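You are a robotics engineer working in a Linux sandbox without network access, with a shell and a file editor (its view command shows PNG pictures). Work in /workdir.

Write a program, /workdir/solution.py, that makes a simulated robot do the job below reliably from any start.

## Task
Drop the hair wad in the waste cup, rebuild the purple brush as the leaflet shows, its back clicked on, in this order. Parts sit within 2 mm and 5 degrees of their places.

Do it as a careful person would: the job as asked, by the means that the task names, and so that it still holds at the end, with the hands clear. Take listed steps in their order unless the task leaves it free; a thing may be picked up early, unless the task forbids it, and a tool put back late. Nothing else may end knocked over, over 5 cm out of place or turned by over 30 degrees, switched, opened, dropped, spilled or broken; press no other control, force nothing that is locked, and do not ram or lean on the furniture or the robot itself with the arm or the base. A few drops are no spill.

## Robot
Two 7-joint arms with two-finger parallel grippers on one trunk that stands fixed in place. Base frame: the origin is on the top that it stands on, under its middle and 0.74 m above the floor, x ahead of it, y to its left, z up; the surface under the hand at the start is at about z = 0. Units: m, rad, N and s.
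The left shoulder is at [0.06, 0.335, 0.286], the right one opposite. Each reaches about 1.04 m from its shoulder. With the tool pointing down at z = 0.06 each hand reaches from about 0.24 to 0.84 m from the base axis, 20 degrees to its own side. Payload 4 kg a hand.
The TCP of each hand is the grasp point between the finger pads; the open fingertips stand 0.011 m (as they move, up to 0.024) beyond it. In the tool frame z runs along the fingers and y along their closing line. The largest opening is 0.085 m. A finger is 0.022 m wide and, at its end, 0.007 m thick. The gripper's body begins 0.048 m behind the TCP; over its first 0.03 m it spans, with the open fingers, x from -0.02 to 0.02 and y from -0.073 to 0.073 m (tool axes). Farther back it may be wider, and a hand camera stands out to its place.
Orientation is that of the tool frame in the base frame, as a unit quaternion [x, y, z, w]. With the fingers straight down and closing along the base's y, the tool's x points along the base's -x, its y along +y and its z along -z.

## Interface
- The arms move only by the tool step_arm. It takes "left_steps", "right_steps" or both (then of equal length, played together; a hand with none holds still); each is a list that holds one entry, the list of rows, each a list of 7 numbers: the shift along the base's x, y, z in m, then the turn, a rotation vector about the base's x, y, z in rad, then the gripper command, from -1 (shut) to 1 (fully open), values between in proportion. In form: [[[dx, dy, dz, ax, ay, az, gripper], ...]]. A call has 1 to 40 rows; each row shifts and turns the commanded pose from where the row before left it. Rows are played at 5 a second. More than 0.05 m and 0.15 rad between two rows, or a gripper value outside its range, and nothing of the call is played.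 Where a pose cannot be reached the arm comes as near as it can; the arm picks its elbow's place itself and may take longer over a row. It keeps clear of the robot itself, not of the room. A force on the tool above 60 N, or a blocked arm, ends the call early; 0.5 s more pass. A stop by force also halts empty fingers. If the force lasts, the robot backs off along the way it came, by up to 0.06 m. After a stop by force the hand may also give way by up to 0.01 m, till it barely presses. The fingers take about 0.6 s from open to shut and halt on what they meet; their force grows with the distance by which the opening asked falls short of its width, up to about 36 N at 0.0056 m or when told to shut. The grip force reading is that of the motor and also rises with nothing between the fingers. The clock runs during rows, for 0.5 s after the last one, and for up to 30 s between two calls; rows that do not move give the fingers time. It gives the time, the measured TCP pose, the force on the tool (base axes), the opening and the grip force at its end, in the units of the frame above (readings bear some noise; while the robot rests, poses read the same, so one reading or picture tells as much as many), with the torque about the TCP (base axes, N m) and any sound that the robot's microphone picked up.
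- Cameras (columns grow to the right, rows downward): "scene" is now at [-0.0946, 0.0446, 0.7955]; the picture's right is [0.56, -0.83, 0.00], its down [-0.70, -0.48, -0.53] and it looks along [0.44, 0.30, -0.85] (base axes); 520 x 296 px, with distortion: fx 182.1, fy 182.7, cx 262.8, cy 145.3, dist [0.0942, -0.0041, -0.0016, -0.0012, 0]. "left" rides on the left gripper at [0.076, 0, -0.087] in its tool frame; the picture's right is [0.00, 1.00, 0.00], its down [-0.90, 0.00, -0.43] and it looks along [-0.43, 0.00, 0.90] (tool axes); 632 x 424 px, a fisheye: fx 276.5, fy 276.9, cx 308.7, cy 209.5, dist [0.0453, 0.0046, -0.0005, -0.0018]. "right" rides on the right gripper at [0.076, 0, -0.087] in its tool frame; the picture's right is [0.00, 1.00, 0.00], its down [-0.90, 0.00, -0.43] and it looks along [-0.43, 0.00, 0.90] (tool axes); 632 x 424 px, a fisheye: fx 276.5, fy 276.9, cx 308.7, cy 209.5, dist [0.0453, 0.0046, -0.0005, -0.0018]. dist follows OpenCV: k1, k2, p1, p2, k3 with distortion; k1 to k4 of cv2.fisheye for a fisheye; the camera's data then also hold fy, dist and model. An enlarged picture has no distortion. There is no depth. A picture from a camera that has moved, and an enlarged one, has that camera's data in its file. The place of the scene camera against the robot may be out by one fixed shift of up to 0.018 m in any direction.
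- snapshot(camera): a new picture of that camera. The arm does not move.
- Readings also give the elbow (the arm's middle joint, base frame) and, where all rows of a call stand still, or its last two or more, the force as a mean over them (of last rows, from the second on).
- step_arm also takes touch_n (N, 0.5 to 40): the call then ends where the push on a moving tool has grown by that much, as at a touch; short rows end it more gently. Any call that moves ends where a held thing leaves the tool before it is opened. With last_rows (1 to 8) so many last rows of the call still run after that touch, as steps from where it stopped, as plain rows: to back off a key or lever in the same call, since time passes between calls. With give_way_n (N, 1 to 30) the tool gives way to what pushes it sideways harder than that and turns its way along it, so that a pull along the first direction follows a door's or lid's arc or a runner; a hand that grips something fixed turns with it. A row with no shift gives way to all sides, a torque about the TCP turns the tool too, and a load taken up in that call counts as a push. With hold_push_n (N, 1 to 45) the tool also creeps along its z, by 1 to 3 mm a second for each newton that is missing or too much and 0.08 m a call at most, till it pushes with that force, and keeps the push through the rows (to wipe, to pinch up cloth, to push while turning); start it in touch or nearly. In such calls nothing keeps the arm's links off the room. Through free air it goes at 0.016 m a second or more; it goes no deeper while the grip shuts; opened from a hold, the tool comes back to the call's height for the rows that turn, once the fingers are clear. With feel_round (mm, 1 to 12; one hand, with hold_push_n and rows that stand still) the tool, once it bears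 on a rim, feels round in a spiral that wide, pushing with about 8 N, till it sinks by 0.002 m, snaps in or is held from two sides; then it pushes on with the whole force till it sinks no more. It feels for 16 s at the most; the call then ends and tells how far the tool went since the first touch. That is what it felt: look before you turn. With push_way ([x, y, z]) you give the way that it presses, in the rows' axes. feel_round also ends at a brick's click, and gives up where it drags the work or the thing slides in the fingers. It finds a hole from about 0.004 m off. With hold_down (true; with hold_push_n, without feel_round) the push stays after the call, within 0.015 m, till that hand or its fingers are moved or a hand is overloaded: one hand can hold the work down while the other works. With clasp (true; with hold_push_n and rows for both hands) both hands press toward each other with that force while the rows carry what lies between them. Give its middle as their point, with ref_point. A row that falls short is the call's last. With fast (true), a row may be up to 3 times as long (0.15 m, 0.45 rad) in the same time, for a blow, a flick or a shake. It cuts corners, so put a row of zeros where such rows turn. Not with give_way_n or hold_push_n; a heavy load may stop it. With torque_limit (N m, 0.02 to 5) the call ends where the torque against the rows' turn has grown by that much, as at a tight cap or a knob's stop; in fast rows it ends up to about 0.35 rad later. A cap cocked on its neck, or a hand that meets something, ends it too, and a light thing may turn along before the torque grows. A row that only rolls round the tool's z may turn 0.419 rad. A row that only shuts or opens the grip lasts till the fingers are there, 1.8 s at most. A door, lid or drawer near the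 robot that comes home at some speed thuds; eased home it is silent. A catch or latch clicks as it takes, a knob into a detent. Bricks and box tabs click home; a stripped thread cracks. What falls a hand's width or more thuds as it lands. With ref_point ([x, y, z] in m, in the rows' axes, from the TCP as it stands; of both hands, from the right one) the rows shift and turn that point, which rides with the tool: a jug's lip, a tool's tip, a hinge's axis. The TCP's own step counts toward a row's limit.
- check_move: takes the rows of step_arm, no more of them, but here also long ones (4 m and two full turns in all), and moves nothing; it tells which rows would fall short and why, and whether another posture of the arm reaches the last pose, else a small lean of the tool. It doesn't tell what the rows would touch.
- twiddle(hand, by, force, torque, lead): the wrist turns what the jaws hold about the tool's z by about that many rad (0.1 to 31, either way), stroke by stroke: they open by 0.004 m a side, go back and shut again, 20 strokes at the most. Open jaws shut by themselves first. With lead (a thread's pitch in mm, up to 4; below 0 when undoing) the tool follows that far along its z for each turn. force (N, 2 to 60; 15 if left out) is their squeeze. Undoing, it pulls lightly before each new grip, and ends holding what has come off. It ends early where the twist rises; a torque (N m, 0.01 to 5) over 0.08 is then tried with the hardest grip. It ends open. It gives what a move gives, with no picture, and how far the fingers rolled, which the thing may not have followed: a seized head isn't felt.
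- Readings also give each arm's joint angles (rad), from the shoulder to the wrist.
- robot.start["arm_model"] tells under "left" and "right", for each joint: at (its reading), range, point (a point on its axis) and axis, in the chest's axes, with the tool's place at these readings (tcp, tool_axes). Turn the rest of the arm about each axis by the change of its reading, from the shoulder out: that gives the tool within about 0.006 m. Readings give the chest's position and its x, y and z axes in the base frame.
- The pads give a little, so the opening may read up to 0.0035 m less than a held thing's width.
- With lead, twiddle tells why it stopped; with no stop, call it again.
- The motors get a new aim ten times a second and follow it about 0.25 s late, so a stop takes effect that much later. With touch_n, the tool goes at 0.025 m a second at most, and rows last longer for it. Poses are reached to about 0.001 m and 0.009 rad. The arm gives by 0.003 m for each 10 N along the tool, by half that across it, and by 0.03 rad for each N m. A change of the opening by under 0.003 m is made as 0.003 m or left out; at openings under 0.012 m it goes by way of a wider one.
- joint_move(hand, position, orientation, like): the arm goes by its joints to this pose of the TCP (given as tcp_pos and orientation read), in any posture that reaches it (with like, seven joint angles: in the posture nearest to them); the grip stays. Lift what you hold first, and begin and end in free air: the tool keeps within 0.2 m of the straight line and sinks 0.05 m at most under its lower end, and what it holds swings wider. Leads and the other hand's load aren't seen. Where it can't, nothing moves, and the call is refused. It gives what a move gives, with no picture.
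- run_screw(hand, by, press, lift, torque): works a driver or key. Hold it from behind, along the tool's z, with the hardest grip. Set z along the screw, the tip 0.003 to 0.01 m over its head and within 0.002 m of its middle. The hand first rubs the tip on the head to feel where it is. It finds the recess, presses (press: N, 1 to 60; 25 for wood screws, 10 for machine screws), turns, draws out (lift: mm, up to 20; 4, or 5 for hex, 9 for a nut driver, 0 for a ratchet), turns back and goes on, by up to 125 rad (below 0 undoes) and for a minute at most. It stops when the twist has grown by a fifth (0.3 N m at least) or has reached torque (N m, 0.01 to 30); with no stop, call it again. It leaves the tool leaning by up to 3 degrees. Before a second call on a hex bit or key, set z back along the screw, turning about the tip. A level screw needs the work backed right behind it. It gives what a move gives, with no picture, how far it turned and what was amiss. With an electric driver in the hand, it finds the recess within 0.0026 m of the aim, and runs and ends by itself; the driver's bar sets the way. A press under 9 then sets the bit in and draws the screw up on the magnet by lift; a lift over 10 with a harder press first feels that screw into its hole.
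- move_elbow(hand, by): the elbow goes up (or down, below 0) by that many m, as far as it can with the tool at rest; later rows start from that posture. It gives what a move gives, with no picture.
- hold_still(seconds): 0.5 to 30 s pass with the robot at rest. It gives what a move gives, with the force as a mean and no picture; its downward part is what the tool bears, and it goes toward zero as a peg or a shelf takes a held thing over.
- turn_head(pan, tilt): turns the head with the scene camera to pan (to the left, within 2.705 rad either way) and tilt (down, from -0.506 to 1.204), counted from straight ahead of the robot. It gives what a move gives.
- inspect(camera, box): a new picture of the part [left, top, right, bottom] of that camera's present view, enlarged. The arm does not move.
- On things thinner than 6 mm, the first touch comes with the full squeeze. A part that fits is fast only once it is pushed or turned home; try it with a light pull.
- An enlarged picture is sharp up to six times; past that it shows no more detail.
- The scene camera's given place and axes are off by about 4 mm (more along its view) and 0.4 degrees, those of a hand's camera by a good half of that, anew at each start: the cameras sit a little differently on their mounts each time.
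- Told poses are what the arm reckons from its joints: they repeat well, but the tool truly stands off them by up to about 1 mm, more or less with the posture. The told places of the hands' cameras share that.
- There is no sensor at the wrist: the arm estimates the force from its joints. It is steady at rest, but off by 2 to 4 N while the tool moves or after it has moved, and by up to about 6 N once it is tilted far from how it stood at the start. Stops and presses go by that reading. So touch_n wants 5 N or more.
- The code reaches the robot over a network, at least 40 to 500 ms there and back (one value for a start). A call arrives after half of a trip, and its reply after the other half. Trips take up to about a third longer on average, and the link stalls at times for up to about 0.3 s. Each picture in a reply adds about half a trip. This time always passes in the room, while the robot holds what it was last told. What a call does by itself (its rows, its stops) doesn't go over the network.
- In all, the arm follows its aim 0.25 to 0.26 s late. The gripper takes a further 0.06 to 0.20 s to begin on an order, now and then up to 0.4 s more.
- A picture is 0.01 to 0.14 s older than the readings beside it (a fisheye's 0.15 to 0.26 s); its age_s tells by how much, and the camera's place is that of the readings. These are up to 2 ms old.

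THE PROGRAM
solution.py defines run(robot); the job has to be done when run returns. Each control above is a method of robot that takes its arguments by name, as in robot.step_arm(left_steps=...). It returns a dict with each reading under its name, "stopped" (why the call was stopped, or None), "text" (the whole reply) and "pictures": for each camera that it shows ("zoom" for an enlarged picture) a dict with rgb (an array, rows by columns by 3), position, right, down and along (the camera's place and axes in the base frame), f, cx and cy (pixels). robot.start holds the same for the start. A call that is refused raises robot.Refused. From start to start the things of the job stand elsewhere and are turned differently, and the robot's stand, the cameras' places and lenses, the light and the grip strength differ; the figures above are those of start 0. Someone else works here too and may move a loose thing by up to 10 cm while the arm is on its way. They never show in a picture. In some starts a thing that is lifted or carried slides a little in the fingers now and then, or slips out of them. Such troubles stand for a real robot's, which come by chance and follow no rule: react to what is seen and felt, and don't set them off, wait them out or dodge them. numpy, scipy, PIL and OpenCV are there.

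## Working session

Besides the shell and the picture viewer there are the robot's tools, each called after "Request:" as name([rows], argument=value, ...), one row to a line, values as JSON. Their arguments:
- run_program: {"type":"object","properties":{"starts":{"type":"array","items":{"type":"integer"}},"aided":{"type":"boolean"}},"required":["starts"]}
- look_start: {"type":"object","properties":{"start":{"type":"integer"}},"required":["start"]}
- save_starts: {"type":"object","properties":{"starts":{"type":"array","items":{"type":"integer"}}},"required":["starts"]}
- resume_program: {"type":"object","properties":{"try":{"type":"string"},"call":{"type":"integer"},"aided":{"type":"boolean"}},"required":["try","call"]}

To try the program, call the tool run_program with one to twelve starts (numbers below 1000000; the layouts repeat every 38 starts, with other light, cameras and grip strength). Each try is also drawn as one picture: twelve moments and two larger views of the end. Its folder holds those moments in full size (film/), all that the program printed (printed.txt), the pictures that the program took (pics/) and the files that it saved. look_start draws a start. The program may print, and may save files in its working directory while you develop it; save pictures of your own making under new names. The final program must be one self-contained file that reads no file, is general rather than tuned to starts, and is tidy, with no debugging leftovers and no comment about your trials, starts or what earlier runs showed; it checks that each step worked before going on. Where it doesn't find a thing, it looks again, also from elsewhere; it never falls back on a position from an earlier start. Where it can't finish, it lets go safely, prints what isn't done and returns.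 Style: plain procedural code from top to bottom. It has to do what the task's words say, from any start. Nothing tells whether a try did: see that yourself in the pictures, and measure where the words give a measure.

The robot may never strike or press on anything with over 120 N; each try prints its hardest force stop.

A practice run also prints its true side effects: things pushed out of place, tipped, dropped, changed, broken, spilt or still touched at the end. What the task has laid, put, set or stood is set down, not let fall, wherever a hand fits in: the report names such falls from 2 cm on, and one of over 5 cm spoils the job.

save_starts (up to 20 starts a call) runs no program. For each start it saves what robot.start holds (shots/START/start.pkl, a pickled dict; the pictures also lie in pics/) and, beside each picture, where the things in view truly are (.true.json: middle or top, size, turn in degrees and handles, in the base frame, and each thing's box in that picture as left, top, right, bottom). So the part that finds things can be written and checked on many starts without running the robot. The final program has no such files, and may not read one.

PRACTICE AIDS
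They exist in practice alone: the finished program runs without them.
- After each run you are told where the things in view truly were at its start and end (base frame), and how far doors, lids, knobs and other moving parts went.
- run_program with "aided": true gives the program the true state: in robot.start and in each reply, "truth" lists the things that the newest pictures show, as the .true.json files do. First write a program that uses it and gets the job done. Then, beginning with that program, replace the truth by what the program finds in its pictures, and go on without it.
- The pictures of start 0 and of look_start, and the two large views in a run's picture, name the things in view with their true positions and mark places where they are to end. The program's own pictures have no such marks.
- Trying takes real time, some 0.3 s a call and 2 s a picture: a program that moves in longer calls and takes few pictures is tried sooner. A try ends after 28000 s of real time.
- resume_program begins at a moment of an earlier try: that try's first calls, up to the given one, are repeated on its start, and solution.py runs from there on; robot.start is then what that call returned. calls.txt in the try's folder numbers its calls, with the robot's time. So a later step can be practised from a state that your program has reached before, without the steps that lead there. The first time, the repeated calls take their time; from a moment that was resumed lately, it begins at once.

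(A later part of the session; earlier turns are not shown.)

Request:
run_program(starts=[5,11,17,28,31,36], aided=true)

```text
start 5: the program ran to its end; ended at 958 s after 579 calls; force stops 0; side effects: none; picture: runs/044_start5/film.png
truly, at the start (base frame, m): hair wad middle [0.373, 0.615, 0.051], turned 0.0 degrees; waste cup top [0.33, 0.723, 0.016], turned -90.0 degrees; red brush cushion middle [0.196, 0.231, 0.02], turned 163.0 degrees; pin row middle [0.352, 0.505, 0.027], turned 0.0 degrees; pin row middle [0.352, 0.463, 0.027], turned 0.0 degrees; pin row middle [0.352, 0.421, 0.027], turned 0.0 degrees; pin row middle [0.352, 0.379, 0.027], turned 0.0 degrees; pin row middle [0.352, 0.337, 0.027], turned 0.0 degrees; pin row middle [0.352, 0.295, 0.027], turned 0.0 degrees; pin row middle [0.352, 0.253, 0.027], turned 0.0 degrees; pin row middle [0.352, 0.211, 0.027], turned 0.0 degrees; pin row middle [0.352, 0.169, 0.027], turned 0.0 degrees; pin row middle [0.352, 0.127, 0.027], turned 0.0 degrees; purple brush back middle [0.236, 0.068, 0.018], turned 160.0 degrees; purple brush handle middle [0.245, 0.405, 0.043], turned -90.0 degrees; brush leaflet middle [0.559, 0.389, 0.133], turned -90.0 degrees
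truly, at the end (base frame, m): hair wad middle [0.373, 0.615, 0.051], turned 0.0 degrees; red brush cushion middle [0.245, 0.469, 0.04], turned -90.0 degrees; pin row middle [0.226, 0.47, 0.032], turned 90.0 degrees; pin row middle [0.23, 0.469, 0.032], turned 90.0 degrees; pin row middle [0.234, 0.469, 0.032], turned 90.0 degrees; pin row middle [0.239, 0.469, 0.032], turned 90.0 degrees; pin row middle [0.243, 0.469, 0.032], turned 90.0 degrees; pin row middle [0.247, 0.469, 0.032], turned 90.0 degrees; pin row middle [0.256, 0.469, 0.032], turned 90.0 degrees; pin row middle [0.252, 0.469, 0.032], turned 90.0 degrees; pin row middle [0.26, 0.469, 0.032], turned 90.0 degrees; purple brush back middle [0.245, 0.47, 0.047], turned 90.0 degrees; hairbrush middle [0.3, 0.615, 0.029], turned 0.0 degrees; waste cup middle [0.33, 0.723, 0.042], turned -90.0 degrees; brush board middle [0.3, 0.425, 0.023], turned -90.0 degrees; purple brush handle middle [0.245, 0.405, 0.043], turned -90.0 degrees
fit_cushion: the right hand missed its grip
fit_row: injected
fit_row: injected
fit_row: the row slipped out
fit_back: the back did not click on
ok [1, 1, 1, 1, 1, 1, 1, 1, 1, 1] True

start 11: the program ran to its end; ended at 1213 s after 713 calls; force stops 0; side effects: none; picture: runs/044_start11/film.png
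truly, at the start (base frame, m): hair wad middle [0.452, 0.541, 0.051], turned -2.0 degrees; waste cup top [0.38, 0.673, 0.016], turned -90.0 degrees; red brush cushion middle [0.244, 0.198, 0.02], turned 66.0 degrees; pin row middle [0.402, 0.455, 0.027], turned 0.0 degrees; pin row middle [0.402, 0.413, 0.027], turned 0.0 degrees; pin row middle [0.402, 0.371, 0.027], turned 0.0 degrees; pin row middle [0.402, 0.329, 0.027], turned 0.0 degrees; pin row middle [0.402, 0.287, 0.027], turned 0.0 degrees; pin row middle [0.402, 0.245, 0.027], turned 0.0 degrees; pin row middle [0.402, 0.203, 0.027], turned 0.0 degrees; pin row middle [0.402, 0.161, 0.027], turned 0.0 degrees; pin row middle [0.402, 0.119, 0.027], turned 0.0 degrees; pin row middle [0.402, 0.077, 0.027], turned 0.0 degrees; purple brush back middle [0.285, 0.058, 0.019], turned -103.0 degrees; hairbrush middle [0.379, 0.543, 0.029], turned -2.0 degrees; brush leaflet middle [0.621, 0.369, 0.133], turned -91.0 degrees
truly, at the end (base frame, m): hair wad middle [0.452, 0.541, 0.051], turned -2.0 degrees; purple brush back middle [0.295, 0.42, 0.048], turned -91.0 degrees; waste cup middle [0.38, 0.673, 0.042], turned -90.0 degrees; hairbrush middle [0.379, 0.543, 0.029], turned -2.0 degrees; yellow t-shirt middle [0.203, -0.185, 0.035], its own corners (two of the hem, then the upper outer ends) [[0.123, -0.179, 0.002], [0.202, -0.159, 0.001], [0.221, -0.283, 0.001], [0.143, -0.112, 0.003]], the middle of its top edge [0.296, -0.237, 0.002], 18% lying open; brush board middle [0.35, 0.375, 0.023], turned -90.0 degrees; purple brush handle middle [0.294, 0.356, 0.043], turned -90.0 degrees; brush leaflet middle [0.621, 0.369, 0.133], turned -91.0 degrees
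fit_row: the row slipped out
fit_row: injected
fit_row: the row slipped out
fit_back: the back did not click on
fit_back: no room to grip the back where it lay
fit_back: no room to grip the back where it lay
fit_back: no room to grip the back where it lay
fit_back: no room to grip the back where it lay
fit_back: no room to grip the back where it lay
fit_back: no room to grip the back where it lay
fit_back: no room to grip the back where it lay
fit_back: no room to grip the back where it lay
fit_back: no room to grip the back where it lay
fit_back: no room to grip the back where it lay
fit_back: no room to grip the back where it lay
ok [1, 1, 1, 1, 1, 1, 1, 1, 1, 1] False

start 17: the program ran to its end; ended at 1148 s after 700 calls; force stops 0; side effects: none; picture: runs/044_start17/film.png
truly, at the start (base frame, m): hair wad middle [0.373, 0.615, 0.051], turned 0.0 degrees; waste cup top [0.33, 0.723, 0.016], turned -90.0 degrees; red brush cushion middle [0.156, 0.194, 0.015], turned 132.0 degrees; pin row middle [0.352, 0.505, 0.027], turned 0.0 degrees; pin row middle [0.352, 0.463, 0.027], turned 0.0 degrees; pin row middle [0.352, 0.421, 0.027], turned 0.0 degrees; pin row middle [0.352, 0.379, 0.027], turned 0.0 degrees; pin row middle [0.352, 0.337, 0.027], turned 0.0 degrees; pin row middle [0.352, 0.295, 0.027], turned 0.0 degrees; pin row middle [0.352, 0.253, 0.027], turned 0.0 degrees; pin row middle [0.352, 0.211, 0.027], turned 0.0 degrees; pin row middle [0.352, 0.169, 0.027], turned 0.0 degrees; pin row middle [0.352, 0.127, 0.027], turned 0.0 degrees; purple brush back middle [0.183, 0.053, 0.014], turned 49.0 degrees; brush leaflet middle [0.562, 0.323, 0.133], turned -86.0 degrees; hairbrush middle [0.3, 0.615, 0.029], turned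 0.0 degrees
truly, at the end (base frame, m): hair wad middle [0.373, 0.615, 0.051], turned 0.0 degrees; red brush cushion middle [0.245, 0.47, 0.04], turned -90.0 degrees; pin row middle [0.225, 0.47, 0.032], turned 90.0 degrees; pin row middle [0.23, 0.47, 0.032], turned 90.0 degrees; pin row middle [0.234, 0.471, 0.032], turned 90.0 degrees; pin row middle [0.238, 0.47, 0.032], turned 90.0 degrees; pin row middle [0.243, 0.47, 0.032], turned 90.0 degrees; pin row middle [0.247, 0.47, 0.032], turned 90.0 degrees; pin row middle [0.251, 0.47, 0.032], turned -90.0 degrees; pin row middle [0.255, 0.471, 0.032], turned 90.0 degrees; pin row middle [0.26, 0.471, 0.032], turned 90.0 degrees; purple brush back middle [0.245, 0.47, 0.047], turned 90.0 degrees; hairbrush middle [0.3, 0.615, 0.029], turned 0.0 degrees; brush board middle [0.3, 0.425, 0.023], turned -90.0 degrees; purple brush handle middle [0.245, 0.406, 0.043], turned -90.0 degrees; yellow t-shirt middle [0.153, -0.135, 0.035], its own corners (two of the hem, then the upper outer ends) [[0.073, -0.129, 0.002], [0.152, -0.109, 0.001], [0.171, -0.233, 0.001], [0.093, -0.062, 0.003]], the middle of its top edge [0.246, -0.187, 0.002], 18% lying open
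fit_cushion: the left hand missed its grip
fit_row: injected
fit_row: the row slipped out
fit_row: the row slipped out
fit_back: the back did not click on
ok [1, 1, 1, 1, 1, 1, 1, 1, 1, 1] True

start 28: the program ran to its end; ended at 2045 s after 828 calls; force stops 0; side effects: none; picture: runs/044_start28/film.png
truly, at the start (base frame, m): hair wad middle [0.423, 0.665, 0.051], turned 0.0 degrees; waste cup top [0.38, 0.773, 0.016], turned -90.0 degrees; red brush cushion middle [0.246, 0.275, 0.02], turned 14.0 degrees; pin row middle [0.402, 0.555, 0.027], turned 0.0 degrees; pin row middle [0.402, 0.513, 0.027], turned 0.0 degrees; pin row middle [0.402, 0.471, 0.027], turned 0.0 degrees; pin row middle [0.402, 0.429, 0.027], turned 0.0 degrees; pin row middle [0.402, 0.387, 0.027], turned 0.0 degrees; pin row middle [0.402, 0.345, 0.027], turned 0.0 degrees; pin row middle [0.402, 0.303, 0.027], turned 0.0 degrees; pin row middle [0.402, 0.261, 0.027], turned 0.0 degrees; pin row middle [0.402, 0.219, 0.027], turned 0.0 degrees; pin row middle [0.402, 0.177, 0.027], turned 0.0 degrees; purple brush back middle [0.207, 0.153, 0.015], turned -21.0 degrees; purple brush handle middle [0.295, 0.455, 0.043], turned -90.0 degrees; brush leaflet middle [0.604, 0.49, 0.133], turned -95.0 degrees
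truly, at the end (base frame, m): hair wad middle [0.423, 0.665, 0.051], turned 0.0 degrees; waste cup top [0.38, 0.773, 0.016], turned -90.0 degrees; red brush cushion middle [0.295, 0.52, 0.04], turned 90.0 degrees; pin row middle [0.385, 0.515, 0.04], turned 0.0 degrees; pin row middle [0.402, 0.513, 0.027], turned 0.0 degrees; pin row middle [0.402, 0.471, 0.027], turned 0.0 degrees; pin row middle [0.402, 0.429, 0.027], turned 0.0 degrees; pin row middle [0.402, 0.387, 0.027], turned 0.0 degrees; pin row middle [0.402, 0.345, 0.027], turned 0.0 degrees; pin row middle [0.402, 0.303, 0.027], turned 0.0 degrees; pin row middle [0.402, 0.261, 0.027], turned 0.0 degrees; pin row middle [0.402, 0.219, 0.027], turned 0.0 degrees; pin row middle [0.402, 0.177, 0.027], turned 0.0 degrees; purple brush back middle [0.207, 0.153, 0.015], turned -21.0 degrees; hairbrush middle [0.35, 0.665, 0.029], turned 0.0 degrees; purple brush handle middle [0.295, 0.455, 0.043], turned -90.0 degrees
fit_row: the row slipped out
fit_row: no room to grip the row where it lay
fit_row: not found: a pin row
fit_row: no room to grip the row where it lay
fit_row: not found: a pin row
fit_row: not found: a pin row
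ok [0] False

start 31: the program ran to its end; ended at 642 s after 359 calls; force stops 0; side effects: none; picture: runs/044_start31/film.png
truly, at the start (base frame, m): hair wad middle [0.423, 0.515, 0.051], turned 0.0 degrees; waste cup top [0.38, 0.623, 0.016], turned -90.0 degrees; red brush cushion middle [0.26, 0.128, 0.02], turned 161.0 degrees; pin row middle [0.402, 0.405, 0.027], turned 0.0 degrees; pin row middle [0.402, 0.363, 0.027], turned 0.0 degrees; pin row middle [0.402, 0.321, 0.027], turned 0.0 degrees; pin row middle [0.402, 0.279, 0.027], turned 0.0 degrees; pin row middle [0.402, 0.237, 0.027], turned 0.0 degrees; pin row middle [0.402, 0.195, 0.027], turned 0.0 degrees; pin row middle [0.402, 0.153, 0.027], turned 0.0 degrees; pin row middle [0.402, 0.111, 0.027], turned 0.0 degrees; pin row middle [0.402, 0.069, 0.027], turned 0.0 degrees; pin row middle [0.402, 0.027, 0.027], turned 0.0 degrees; purple brush back middle [0.28, 0.029, 0.019], turned -165.0 degrees; brush leaflet middle [0.64, 0.444, 0.133], turned -90.0 degrees; hairbrush middle [0.35, 0.515, 0.029], turned 0.0 degrees
truly, at the end (base frame, m): hair wad middle [0.423, 0.515, 0.051], turned 0.0 degrees; waste cup top [0.38, 0.623, 0.016], turned -90.0 degrees; red brush cushion middle [0.295, 0.371, 0.04], turned -90.0 degrees; pin row middle [0.223, 0.384, 0.011], turned 72.0 degrees; pin row middle [0.402, 0.363, 0.027], turned 0.0 degrees; pin row middle [0.402, 0.321, 0.027], turned 0.0 degrees; pin row middle [0.402, 0.279, 0.027], turned 0.0 degrees; pin row middle [0.402, 0.237, 0.027], turned 0.0 degrees; pin row middle [0.402, 0.195, 0.027], turned 0.0 degrees; pin row middle [0.402, 0.153, 0.027], turned 0.0 degrees; pin row middle [0.402, 0.111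, 0.027], turned 0.0 degrees; pin row middle [0.402, 0.069, 0.027], turned 0.0 degrees; pin row middle [0.402, 0.027, 0.027], turned 0.0 degrees; purple brush back middle [0.28, 0.029, 0.019], turned -165.0 degrees; waste cup middle [0.38, 0.623, 0.042], turned -90.0 degrees; hairbrush middle [0.35, 0.515, 0.029], turned 0.0 degrees
fit_row: injected
fit_row: the left hand missed its grip
fit_row: no room to grip the row where it lay
fit_row: no room to grip the row where it lay
fit_row: no room to grip the row where it lay
fit_row: no room to grip the row where it lay
fit_row: no room to grip the row where it lay
fit_row: no room to grip the row where it lay
fit_row: no room to grip the row where it lay
fit_row: no room to grip the row where it lay
fit_row: no room to grip the row where it lay
fit_row: no room to grip the row where it lay
ok [0] False

start 36: the program ran to its end; ended at 1356 s after 833 calls; force stops 0; side effects: none; picture: runs/044_start36/film.png
truly, at the start (base frame, m): hair wad middle [0.373, 0.615, 0.051], turned 0.0 degrees; waste cup top [0.33, 0.723, 0.016], turned -90.0 degrees; red brush cushion middle [0.245, 0.225, 0.02], turned 0.0 degrees; pin row middle [0.352, 0.505, 0.027], turned 0.0 degrees; pin row middle [0.352, 0.463, 0.027], turned 0.0 degrees; pin row middle [0.352, 0.421, 0.027], turned 0.0 degrees; pin row middle [0.352, 0.379, 0.027], turned 0.0 degrees; pin row middle [0.352, 0.337, 0.027], turned 0.0 degrees; pin row middle [0.352, 0.295, 0.027], turned 0.0 degrees; pin row middle [0.352, 0.253, 0.027], turned 0.0 degrees; pin row middle [0.352, 0.211, 0.027], turned 0.0 degrees; pin row middle [0.352, 0.169, 0.027], turned 0.0 degrees; pin row middle [0.352, 0.127, 0.027], turned 0.0 degrees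; purple brush back middle [0.145, 0.145, 0.015], turned -18.0 degrees; purple brush handle middle [0.245, 0.405, 0.043], turned -90.0 degrees; yellow t-shirt middle [0.153, -0.135, 0.035], its own corners (two of the hem, then the upper outer ends) [[0.073, -0.129, 0.002], [0.152, -0.109, 0.001], [0.171, -0.233, 0.001], [0.093, -0.062, 0.003]], the middle of its top edge [0.246, -0.187, 0.002], 18% lying open
truly, at the end (base frame, m): hair wad middle [0.373, 0.615, 0.051], turned 0.0 degrees; purple brush back middle [0.245, 0.471, 0.048], turned 89.0 degrees; hairbrush middle [0.3, 0.615, 0.029], turned 0.0 degrees; waste cup middle [0.33, 0.723, 0.042], turned -90.0 degrees; brush leaflet middle [0.58, 0.506, 0.133], turned -90.0 degrees; brush board middle [0.3, 0.425, 0.023], turned -90.0 degrees; purple brush handle middle [0.245, 0.406, 0.043], turned -90.0 degrees; yellow t-shirt middle [0.153, -0.135, 0.035], its own corners (two of the hem, then the upper outer ends) [[0.073, -0.129, 0.002], [0.152, -0.109, 0.001], [0.171, -0.233, 0.001], [0.093, -0.062, 0.003]], the middle of its top edge [0.246, -0.187, 0.002], 18% lying open
fit_row: injected
fit_row: injected
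fit_row: injected
fit_back: the right hand missed its grip
fit_back: the back did not click on
fit_back: no room to grip the back where it lay
fit_back: no room to grip the back where it lay
fit_back: no room to grip the back where it lay
fit_back: no room to grip the back where it lay
fit_back: no room to grip the back where it lay
fit_back: no room to grip the back where it lay
fit_back: no room to grip the back where it lay
fit_back: no room to grip the back where it lay
fit_back: no room to grip the back where it lay
fit_back: no room to grip the back where it lay
ok [1, 1, 1, 1, 1, 1, 1, 1, 1, 1] False
```

```bash
cd /workdir; ls; ls src; wc -l src/*.py; ls runs | tail -30
```

```text
__pycache__
pics
runs
shots
solution.py
src
src_ctx2
src_ctx3
src_ctx4
src_ctx5
src_ctx6
src_ctx7
src_ctx8
src_ctx9
start0
tools
view
a_base.py
b2_comb.py
b_see.py
c_plan.py
d_wad.py
dev.py
e_parts.py
f_rows.py
g_main.py
x1.py
x10.py
x11.py
x2.py
x3.py
x4.py
x5.py
x6.py
x7.py
x8.py
x9.py
x_survey.py
xa.py
xb.py
xc.py
xd.py
xdrop.py
xe.py
xlib.py
xmain.py
   252 src/a_base.py
    73 src/b2_comb.py
   341 src/b_see.py
   457 src/c_plan.py
   112 src/d_wad.py
    80 src/dev.py
   165 src/e_parts.py
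   158 src/f_rows.py
    50 src/g_main.py
    18 src/x1.py
    28 src/x10.py
    15 src/x11.py
    19 src/x2.py
    21 src/x3.py
    24 src/x4.py
    15 src/x5.py
     6 src/x6.py
     7 src/x7.py
    33 src/x8.py
    21 src/x9.py
    11 src/x_survey.py
     7 src/xa.py
    16 src/xb.py
    13 src/xc.py
     7 src/xd.py
    24 src/xdrop.py
    28 src/xe.py
     5 src/xlib.py
    26 src/xmain.py
  2032 total
042_start102
042_start109
042_start113
042_start76
042_start78
042_start79
042_start83
042_start84
042_start88
042_start90
042_start95
042_start96
043_start119
043_start120
043_start123
043_start125
043_start127
043_start129
043_start131
043_start137
043_start138
043_start142
043_start143
043_start144
044_start11
044_start17
044_start28
044_start31
044_start36
044_start5
```

```bash
cd /workdir; cat src/e_parts.py; cat src/g_main.py
```

```text
# ---------------------------------------------------------------- the cushion and the back

def measure(robot, name, guess, doubt, least):
    """A thing's full pose from one enlarged picture, or None where less than a share of its edges fits."""
    picture = look_closely(robot, at(guess, block((0.06, 0.04, 0.008))))
    if "left" in HELD:
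        picture["squeezed"] = NOW["left_gripper_width"]
    pose, _, share = fit([picture], name, guess, doubt)
    if share < 0.95 and "left" not in HELD:
        pose, _, share = fit([picture], name, pose, doubt)
    return pose if share > least else None


def lying(robot, name):
    """The pose of a part that lies about, maybe tilted over an edge."""
    pose = measure(robot, name, find(robot, name, 0.17), [0.01, 0.01, 0.02, 0.3, 0.3, 0.1], 0.75) or locate(robot, name)
    underside = at(pose, block(HALF[name]) * [0.9, 0.8, 0] - UP * HALF[name][2])
    hover = np.min(underside[:, 2] - floor(underside))
    SEEN[name] = shifted(pose, -hover * UP) if abs(hover) < 0.004 else pose
    return SEEN[name]


def lay_out(robot, name):
    """Lay a part level on the free table, lengthwise as the frame lies, with whichever hand gets at it."""
    spot = free_spot(robot, name) + UP * HALF[name][2], SEEN["frame"][1]
    pose, grasps = lying(robot, name), []
    for depth, spare in product((0.0, 0.003), (0.018, 0.009)):
        points = grid(np.arange(-3, 4) * 0.012, [HALF[name][2] - depth])
        grasps += grasps_on(pose, 1, points, 2 * HALF[name][1] + spare, GRIPS[name], 0.002, -200 * depth - 100 * spare)
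    rest(robot, "left")
    hand, held = take(robot, name, pose, [grasp._replace(hand=hand) for grasp in grasps for hand in ("left", "right")
                                          if grasp.tool[1][:, 2] @ pose[1][:, 2] < -0.65])
    there = max((carrying(held, end) for end in (spot, reversed_(spot))), key=lambda tool: reachable(hand, tool))
    lift(robot, hand, name, pose)
    carry(robot, hand, name, shifted(there, 0.03 * UP), 0.1)
    set_down(robot, hand, there)
    SEEN[name] = spot


def take_part(robot, name, check_frame):
    """Get a part into the left hand, held as it is to be put in; gives its pose in the tool frame.
    The frame's place is checked once the part lies ready."""
    height, width = {"cushion": 0.0035, "back": -0.001}[name], 2 * HALF[name][1]
    for _ in range(2):
        pose = lying(robot, name)
        tools = [gripping(end, height * UP, LEAN, width) for end in (pose, reversed_(pose))]
        grasp = best_grasp(robot, name, [Grasp(0, "left", tool, width + 0.016, GRIPS[name]) for tool in tools])
        if grasp is not None and tilt_of(pose[1]) < 5 and pose[0][2] < 0.03:
            check_frame(robot)
            close_on(robot, grasp)
            pose = pose if pose[1][:, 0] @ grasp.tool[1][:, 0] > 0 else reversed_(pose)
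            held = relative(tcp("left"), pose)
            lift(robot, "left", name, pose)
            return held
        lay_out(robot, name)
    raise Setback(f"the {name} does not lie so that the left hand can take it")


def in_hand(held):
    """The pose of a thing that has this pose in the left tool's frame."""
    return attached(tcp("left"), held)


def in_reach(tool):
    """A pose of the left tool, raised as far as its wrist needs."""
    while reach("left", tool) < NEAREST + 0.004:
        tool = shifted(tool, 0.005 * UP)
    return tool


def steady(robot, tool):
    """Bring the left tool to a pose as exactly as the arm allows."""
    for _ in range(5):
        go(robot, "left", tool, step=0.01)
        ends = [[-0.04, 0, 0.045], [0.04, 0, 0.045]]
        if np.abs(at(tcp("left"), ends) - at(tool, ends))[:, :2].max() < 0.0006:
            return


def sink(robot, name, tool, rise, slack):
    """Lower what the left hand holds from a height straight to a tool pose; where it is caught more
    than a slack short of that, try again a little to either side. Tells whether it got there."""
    for x, y in (0, 0), (0, 0), (0, 0.7), (0, -0.7), (1.2, 0), (-1.2, 0), (0, 1.2), (0, -1.2):
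        aside = shifted(tool, SEEN["frame"][1] @ [x / 1000, y / 1000, 0])
        steady(robot, shifted(aside, rise * UP))
        go(robot, "left", aside, step=0.002, touch_n=7)
        if not holds("left"):
            raise Setback(f"the {name} slipped out")
        if tcp("left")[0][2] - tool[0][2] < slack:
            return True
    return False


def put_in(robot, name, held, seat):
    """Bring the part in the left hand to its seat on the frame and let go."""
    aside = in_reach(carrying(held, shifted(seat, SEEN["frame"][1] @ [0.0, 0.088, 0.04])))
    for _ in range(2):
        carry(robot, "left", name, aside, 0.105)
        pose = measure(robot, name, in_hand(held), [0.003, 0.001, 0.002, 0.02, 0.05, 0.02], 0.55)
        held = held if pose is None else relative(tcp("left"), pose)
        tool = carrying(held, seat)
        go(robot, "left", in_reach(shifted(tool, 0.03 * UP)))
        if sink(robot, name, shifted(tool, -0.001 * UP), 0.011, 0.003 if name == "cushion" else 0.006):
            SEEN[name] = seat
            return let_go(robot, "left", 2 * HALF[name][1] + 0.012)
        ease_up(robot, "left", name)
    raise Setback(f"the {name} does not go into its place")


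def look_at_frame(robot):
    """An enlarged picture of the frame, between the open fingers."""
    grip(robot, "left", 0.085)
    travel(robot, "left", in_reach(gripping(SEEN["frame"], [0.02, 0.0, 0.04], LEAN, 0.05)), 0.09)
    return look_closely(robot, at(SEEN["frame"], block((0.06, 0.04, 0.008))))


def press(robot, point, force):
    """Press straight down on a point with the edge of the shut fingertips."""
    grip(robot, "left", 0.0)
    tool = gripping((point, SEEN["frame"][1]), [-0.0108, 0.0, 0.0023], LEAN, 0.0)
    travel(robot, "left", shifted(tool, 0.015 * UP), 0.0)
    go(robot, "left", shifted(tool, -0.014 * UP), step=0.001, touch_n=force)
    go(robot, "left", shifted(tool, 0.02 * UP), step=0.01)


def cushion_sits(robot):
    """Whether the cushion sits level in the frame; notes its exact place."""
    seat, picture, corners = SEEN["frame"], look_at_frame(robot), block(HALF["cushion"], 2)
    pose, _, share = fit([picture], "cushion", seat, [0.003, 0.003, 0.003, 0.05, 0.05, 0.03], (0.004, 0.002, 0.001))
    SEEN["cushion"] = fit([picture], "cushion", seat, [0.002, 0.002, 0.0002, 0.001, 0.001, 0.02], (0.002, 0.001))[0]
    return share > 0.55 and np.abs(at(pose, corners) - at(seat, corners)).max() < 0.002


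def follow_board(robot):
    """Where the cushion shows that the board has been pushed, move all that is on the board along."""
    before, corners = SEEN["cushion"], block(HALF["cushion"], 2)
    after, _, share = fit([look_at_frame(robot)], "cushion", before, [0.01, 0.01, 0.0002, 0.001, 0.001, 0.03],
                          (0.02, 0.012, 0.008, 0.004, 0.002, 0.001))
    if share < 0.3:
        raise Setback("the cushion is not seen in the frame")
    if share > 0.7 and np.abs(at(after, corners) - at(before, corners)).max() > 0.0007:
        SEEN.update(frame=attached(after, relative(before, SEEN["frame"])), cushion=after)


def fit_cushion(robot):
    put_in(robot, "cushion", take_part(robot, "cushion", calibrate), SEEN["frame"])
    if not cushion_sits(robot):
        press(robot, at(SEEN["frame"], [0.0, 0.0, 0.008]), 12)
        if not cushion_sits(robot):
            del SEEN["cushion"]
            raise Setback("the cushion does not sit in the frame")


def fit_back(robot):
    held = take_part(robot, "back", follow_board)
    seat = shifted(SEEN["frame"], HALF["back"][2] * UP)
    SOUNDS.clear()
    put_in(robot, "back", held, seat)
    for x in 0.0, 0.03, -0.03:
        press(robot, at(seat, [x, 0.0, HALF["back"][2]]), 35)
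        if heard("snap", "click"):
            return
    raise Setback("the back did not click on")


# ---------------------------------------------------------------- the job

def get_ready(robot):
    unfold(robot, "right", (REST["right"], leaning(0)))
    unfold(robot, "left", (np.array([0.335, 0.47, 0.25]), leaning(0)))
    survey(robot, ["frame", "brush", "cup", "cushion", "back"])
    calibrate(robot)


def clear_hands(robot):
    rest(robot, "right")
    rest(robot, "left")


def persist(robot, step, *arguments):
    """Try a step up to twelve times, a vain search counting as four; tells whether it worked."""
    MISSED.clear()
    tries = 0
    while tries < 12:
        try:
            step(robot, *arguments)
            return True
        except (Setback, robot.Refused) as setback:
            print(f"{step.__name__}: {setback}")
            tries += 4 if "not found" in str(setback) else 1
            put_back(robot)
    return False


def work(robot, steps):
    """Do steps in their order for as long as they succeed; gives those that are left."""
    while steps and persist(robot, *steps[0][1:]):
        steps = steps[1:]
    return steps


def run(robot):
    NOW.update(robot.start)
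    home = []
    cleaning = [("finding the things", get_ready),
                ("taking the hair wad off the yellow brush", strip_brush, home),
                ("dropping the hair wad in the cup", bin_wad)]
    rebuilding = [("fitting the cushion", fit_cushion),
                  *[(f"fitting pin row {index + 1}", fit_row, index) for index in range(10)],
                  ("clicking the back on", fit_back)]
    undone = work(robot, cleaning)
    untidy = work(robot, [("putting the yellow brush back", return_brush, home)])
    undone = undone + rebuilding if undone else work(robot, rebuilding)
    untidy += work(robot, [("taking the hands away", clear_hands)])
    print("Not done: " + ", ".join(step[0] for step in undone + untidy) if undone or untidy else "Done.")
```

```bash
cd /workdir; cat src/f_rows.py; cat src/xe.py
```

```text
# ---------------------------------------------------------------- the pin rows

def slot(index):
    """The pose of the middle of a row that sits in a slot; the first slot is the nearest to the robot."""
    return shifted(SEEN["cushion"], SEEN["cushion"][1] @ [0.0, 0.0043 * (4.5 - index), -0.0075])


def count_rows(robot):
    """Note which slots show grey along their length, and give their number. Seen from the side, a row that
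    stands too high shows its pins there, and so covers its slot only in part."""
    grip(robot, "left", 0.012)
    travel(robot, "left", in_reach(gripping(SEEN["frame"], [-0.02, 0.07, 0.05], LEAN, 0.0)), 0.11)
    picture = look_closely(robot, at(SEEN["frame"], block((0.06, 0.04, 0.008))))
    grey = greyness(sampled(picture, slot(0), np.linspace(-0.037, 0.037, 149), -0.0043 * np.arange(10)))
    FILLED[:] = np.mean(grey > 0.5, axis=0) > 0.8
    return FILLED.sum()


def take_spine(robot, row):
    """Grip a row by its spine, as it is to be put in; gives its pose in the tool frame."""
    tool = gripping(row, [0.0, 0.0, 0.0105], LEAN, 0.004)
    close_on(robot, Grasp(0, "left", tool, 0.02, GRIPS["row"]))
    reached = within(row, tcp("left")[0] + row[0] - tool[0]) * [1, 0, 1]
    return relative(shifted(tool, row[1] @ reached), row)


def take_row(robot, index):
    """Take a holder's row along the empty holders and across to the frame; gives its pose in the tool frame."""
    STOCK.discard(index)
    TRAIL[:] = holder(index)[0]
    grip(robot, "left", 0.02)
    travel(robot, "left", in_reach(gripping(holder(index), [0.005, 0.0, 0.045], LEAN, 0.004)), 0.09)
    row = spine_at(look(robot), holder(index))
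    if row is None:
        raise Setback("a pin row is not in its holder")
    held = take_spine(robot, row)
    places = [row[0] + rise * UP for rise in (0.008, 0.016, 0.025, 0.044)]
    places += [np.r_[place[:2], places[-1][2]] for place in at(SEEN["frame"], [[0.0, -0.107, 0.0], [0.0, 0.0, 0.0]])]
    go(robot, "left", *[carrying(held, (place, row[1])) for place in places])
    return held


def close_views(robot, point):
    return views_round(robot, point, lambda robot: look_closely(robot, point + block((0.07, 0.07, 0.0))))


def find_row(robot):
    """The pose of a row that has fallen: looked for where it last was, then all along the board."""
    places = [at(SEEN["frame"], [x, y, 0.0]) for x, y in product(np.arange(0.05, -0.55, -0.11), (0.0, -0.12))]
    for place in sorted([TRAIL.copy(), *places], key=lambda place: np.linalg.norm(place - TRAIL)):
        near = np.r_[place[:2], 0.025]
        pictures = close_views(robot, near)
        row = loose_row(pictures, near)
        if row is None and np.linalg.norm(near - SEEN["frame"][0]) < 0.08:
            row = row_on_cushion(pictures)
        if row is not None:
            TRAIL[:] = row[0]
            return row
    raise Setback("not found: a pin row")


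def row_grasps(row):
    """Grasps on a fallen row: by the outer pins, with room beneath them, by the spine's ends, and by the faces."""
    return (grasps_on(row, 0, grid([0.0], (0.009, 0.0, -0.011)), 0.085, (0.073, 0.084), 0.005)
            + grasps_on(row, 0, grid([0.0], [0.014]), 0.085, SPINE, 0.009, 0.5)
            + grasps_on(row, 1, grid(np.arange(-2, 3) * 0.016, (-0.013, 0.014)), 0.016, (0.0006, 0.0055), 0.005))


def lying_flat(held, spot):
    """The left tool's pose that lays a held row on the table at a spot, as flat as may be, its spine to the left."""
    options = []
    for lean, yaw in product((0.0, -0.25, -0.5, 0.25, 0.5), range(0, 360, 10)):
        R = turn([lean, 0, 0]) @ leaning(0) @ yawed(yaw)
        points = np.r_[at(held, block(HALF["row"], 2)), hand_points(NOW["left_gripper_width"])] @ R.T
        tool = np.r_[(spot - R @ held[0])[:2], -points[:, 2].min()], R
        if reachable("left", tool):
            options.append((0.4 * abs(lean) - (R @ held[1])[1, 2], tool))
    return min(options, key=lambda option: option[0])[1]


def hand_over(robot, row):
    """The right hand centres a flat row by its pins, lifts it by its spine's ends and offers it to the left hand."""
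    spot = row[0] * [1, 1, 0]
    heading = yawed(np.degrees(np.arctan2(-row[1][0, 2], row[1][1, 2])))
    flat = spot + 0.0015 * UP, heading @ turn([-np.pi / 2, 0, 0])
    offered = spot + 0.1 * UP, turn([-np.pi / 4, 0, 0])
    travel(robot, "left", backed(gripping(offered, np.zeros(3), LEAN, 0.004), 0.2))
    at_pins, at_spine = [gripping((spot, heading @ yawed(-90)), [x, 0.0, -0.004], 0, 0.085) for x in (0.004, -0.009)]
    grip(robot, "right", 0.085)
    travel(robot, "right", backed(at_pins, 0.04))
    go(robot, "right", at_pins, step=0.005, touch_n=7)
    grip(robot, "right", 0.0765)
    grip(robot, "right", 0.085)
    close_on(robot, Grasp(0, "right", at_spine, 0.085, SPINE, 0.006))
    holding = relative(tcp("right"), flat)
    carry(robot, "right", "row", carrying(holding, offered), 0.07)
    held = take_spine(robot, offered)
    HELD["left"] = HELD["left"]._replace(tool=lying_flat(held, spot))
    let_go(robot, "right", 0.085)
    rest(robot, "right")
    return held


def fetch_row(robot, index):
    """Get a fallen row into the left hand, held as it is to be put in; gives its pose in the tool frame."""
    spot = free_spot(robot, "row")
    for _ in range(3):
        row = find_row(robot)
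        if np.linalg.norm(row[0] - holder(index)[0]) < 0.005 and tilt_of(row[1]) < 15:
            return take_row(robot, index)
        if np.linalg.norm(row[0] - spot) < 0.06 and abs(row[1][2, 1]) > 0.98 and row[1][1, 2] > 0.87:
            return hand_over(robot, row)
        _, held = take(robot, "row", row, row_grasps(row))
        there = lying_flat(held, spot)
        lift(robot, "left", "row", row)
        carry(robot, "left", "row", shifted(there, 0.03 * UP), 0.115)
        set_down(robot, "left", there)
        if floor(row[0]) > BOARD_TOP:
            count_rows(robot)
    raise Setback("a fallen pin row does not lie so that the hands can take it")


def measure_row(robot, held):
    """The pose of the held row in the tool frame, as the camera shows it."""
    picture = look_closely(robot, at(in_hand(held), [[0.05, 0.0, -0.0155], [-0.055, 0.0, 0.0155]]))
    pose, scores = fit_ends(picture, in_hand(held))
    return relative(tcp("left"), pose) if np.all(scores > [0.4, 0.15, 0.25]) else held


def put_row(robot, held):
    """Measure the held row against the red of empty slots, thread its pins into the first of them
    and let it slide home. Gives its seat."""
    empty = np.r_[~FILLED, True, True]
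    seat, backdrop = slot(np.argmin(FILLED)), slot(np.argmax(empty[:-1] & empty[1:]) + 0.42)
    for _ in range(2):
        carry(robot, "left", "row", carrying(held, shifted(backdrop, 0.04 * UP)), 0.105)
        held = measure_row(robot, held)
        if np.linalg.norm(backdrop[0] - seat[0]) > 0.003:
            go(robot, "left", carrying(held, shifted(seat, 0.04 * UP)), step=0.01)
        if sink(robot, "row", shifted(carrying(held, seat), 0.01 * UP), 0.021, 0.005):
            let_go(robot, "left", 0.012)
            return seat
        ease_up(robot, "left", "row")
    raise Setback("a pin row does not go into its slot")


def fit_row(robot, index):
    """Bring the row of a holder, from wherever it is by now, into the first empty slot."""
    if index not in STOCK:
        follow_board(robot)
        if count_rows(robot) > index and row_on_cushion(close_views(robot, SEEN["frame"][0])) is None:
            return
    seat = put_row(robot, take_row(robot, index) if index in STOCK else fetch_row(robot, index))
    if count_rows(robot) <= index:
        press(robot, at(seat, 0.0155 * UP), 12)
        raise Setback("a pin row did not slide home")



# ======== dev: drops after a number of rows in the hand
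FUSE=[None]
_play=play
def play(robot,hand,rows,**o):
    if FUSE[0] is not None and hand in HELD and HELD[hand].widths==GRIPS['row'] and np.abs(rows).max()>0 and NOW[hand+'_gripper_width']>0.002:
        if FUSE[0]<len(rows):
            n=FUSE[0]; FUSE[0]=None; rows=(list(rows)+[np.zeros(6)]*3)[:n+3]
            NOW.update(robot.step_arm(**{hand+'_steps':[[[float(v) for v in r]+[-1.0 if i<n else -0.6] for i,r in enumerate(rows)]]}))
            _play(robot,hand,[np.zeros(6)]); NOW['stopped']='injected'; log('#%d t0 INJECT row'%SPY.n,n,_f(tcp(hand))); return False
        FUSE[0]-=len(rows)
    return _play(robot,hand,rows,**o)
SKIP=[0]; _press=press
def press(robot,point,force):
    if SKIP[0]>0: SKIP[0]-=1; return
    _press(robot,point,force)
def seed(robot): return np.random.default_rng(int(robot.start['pictures']['left']['rgb'].sum()))
def run(robot):
    NOW.update(robot.start); cover=np.zeros(10); r=seed(robot)
    ok=persist(robot,get_ready) and persist(robot,fit_cushion)
    res=[]
    for index in range(10):
        if not ok: break
        FUSE[0]=int(r.integers(3,28)) if index in (0,6,9) else None
        ok=persist(robot,fit_row,index); res.append(int(ok))
    SKIP[0]=3
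    ok=ok and persist(robot,fit_back)
    persist(robot,clear_hands); print('ok',res,ok)
```

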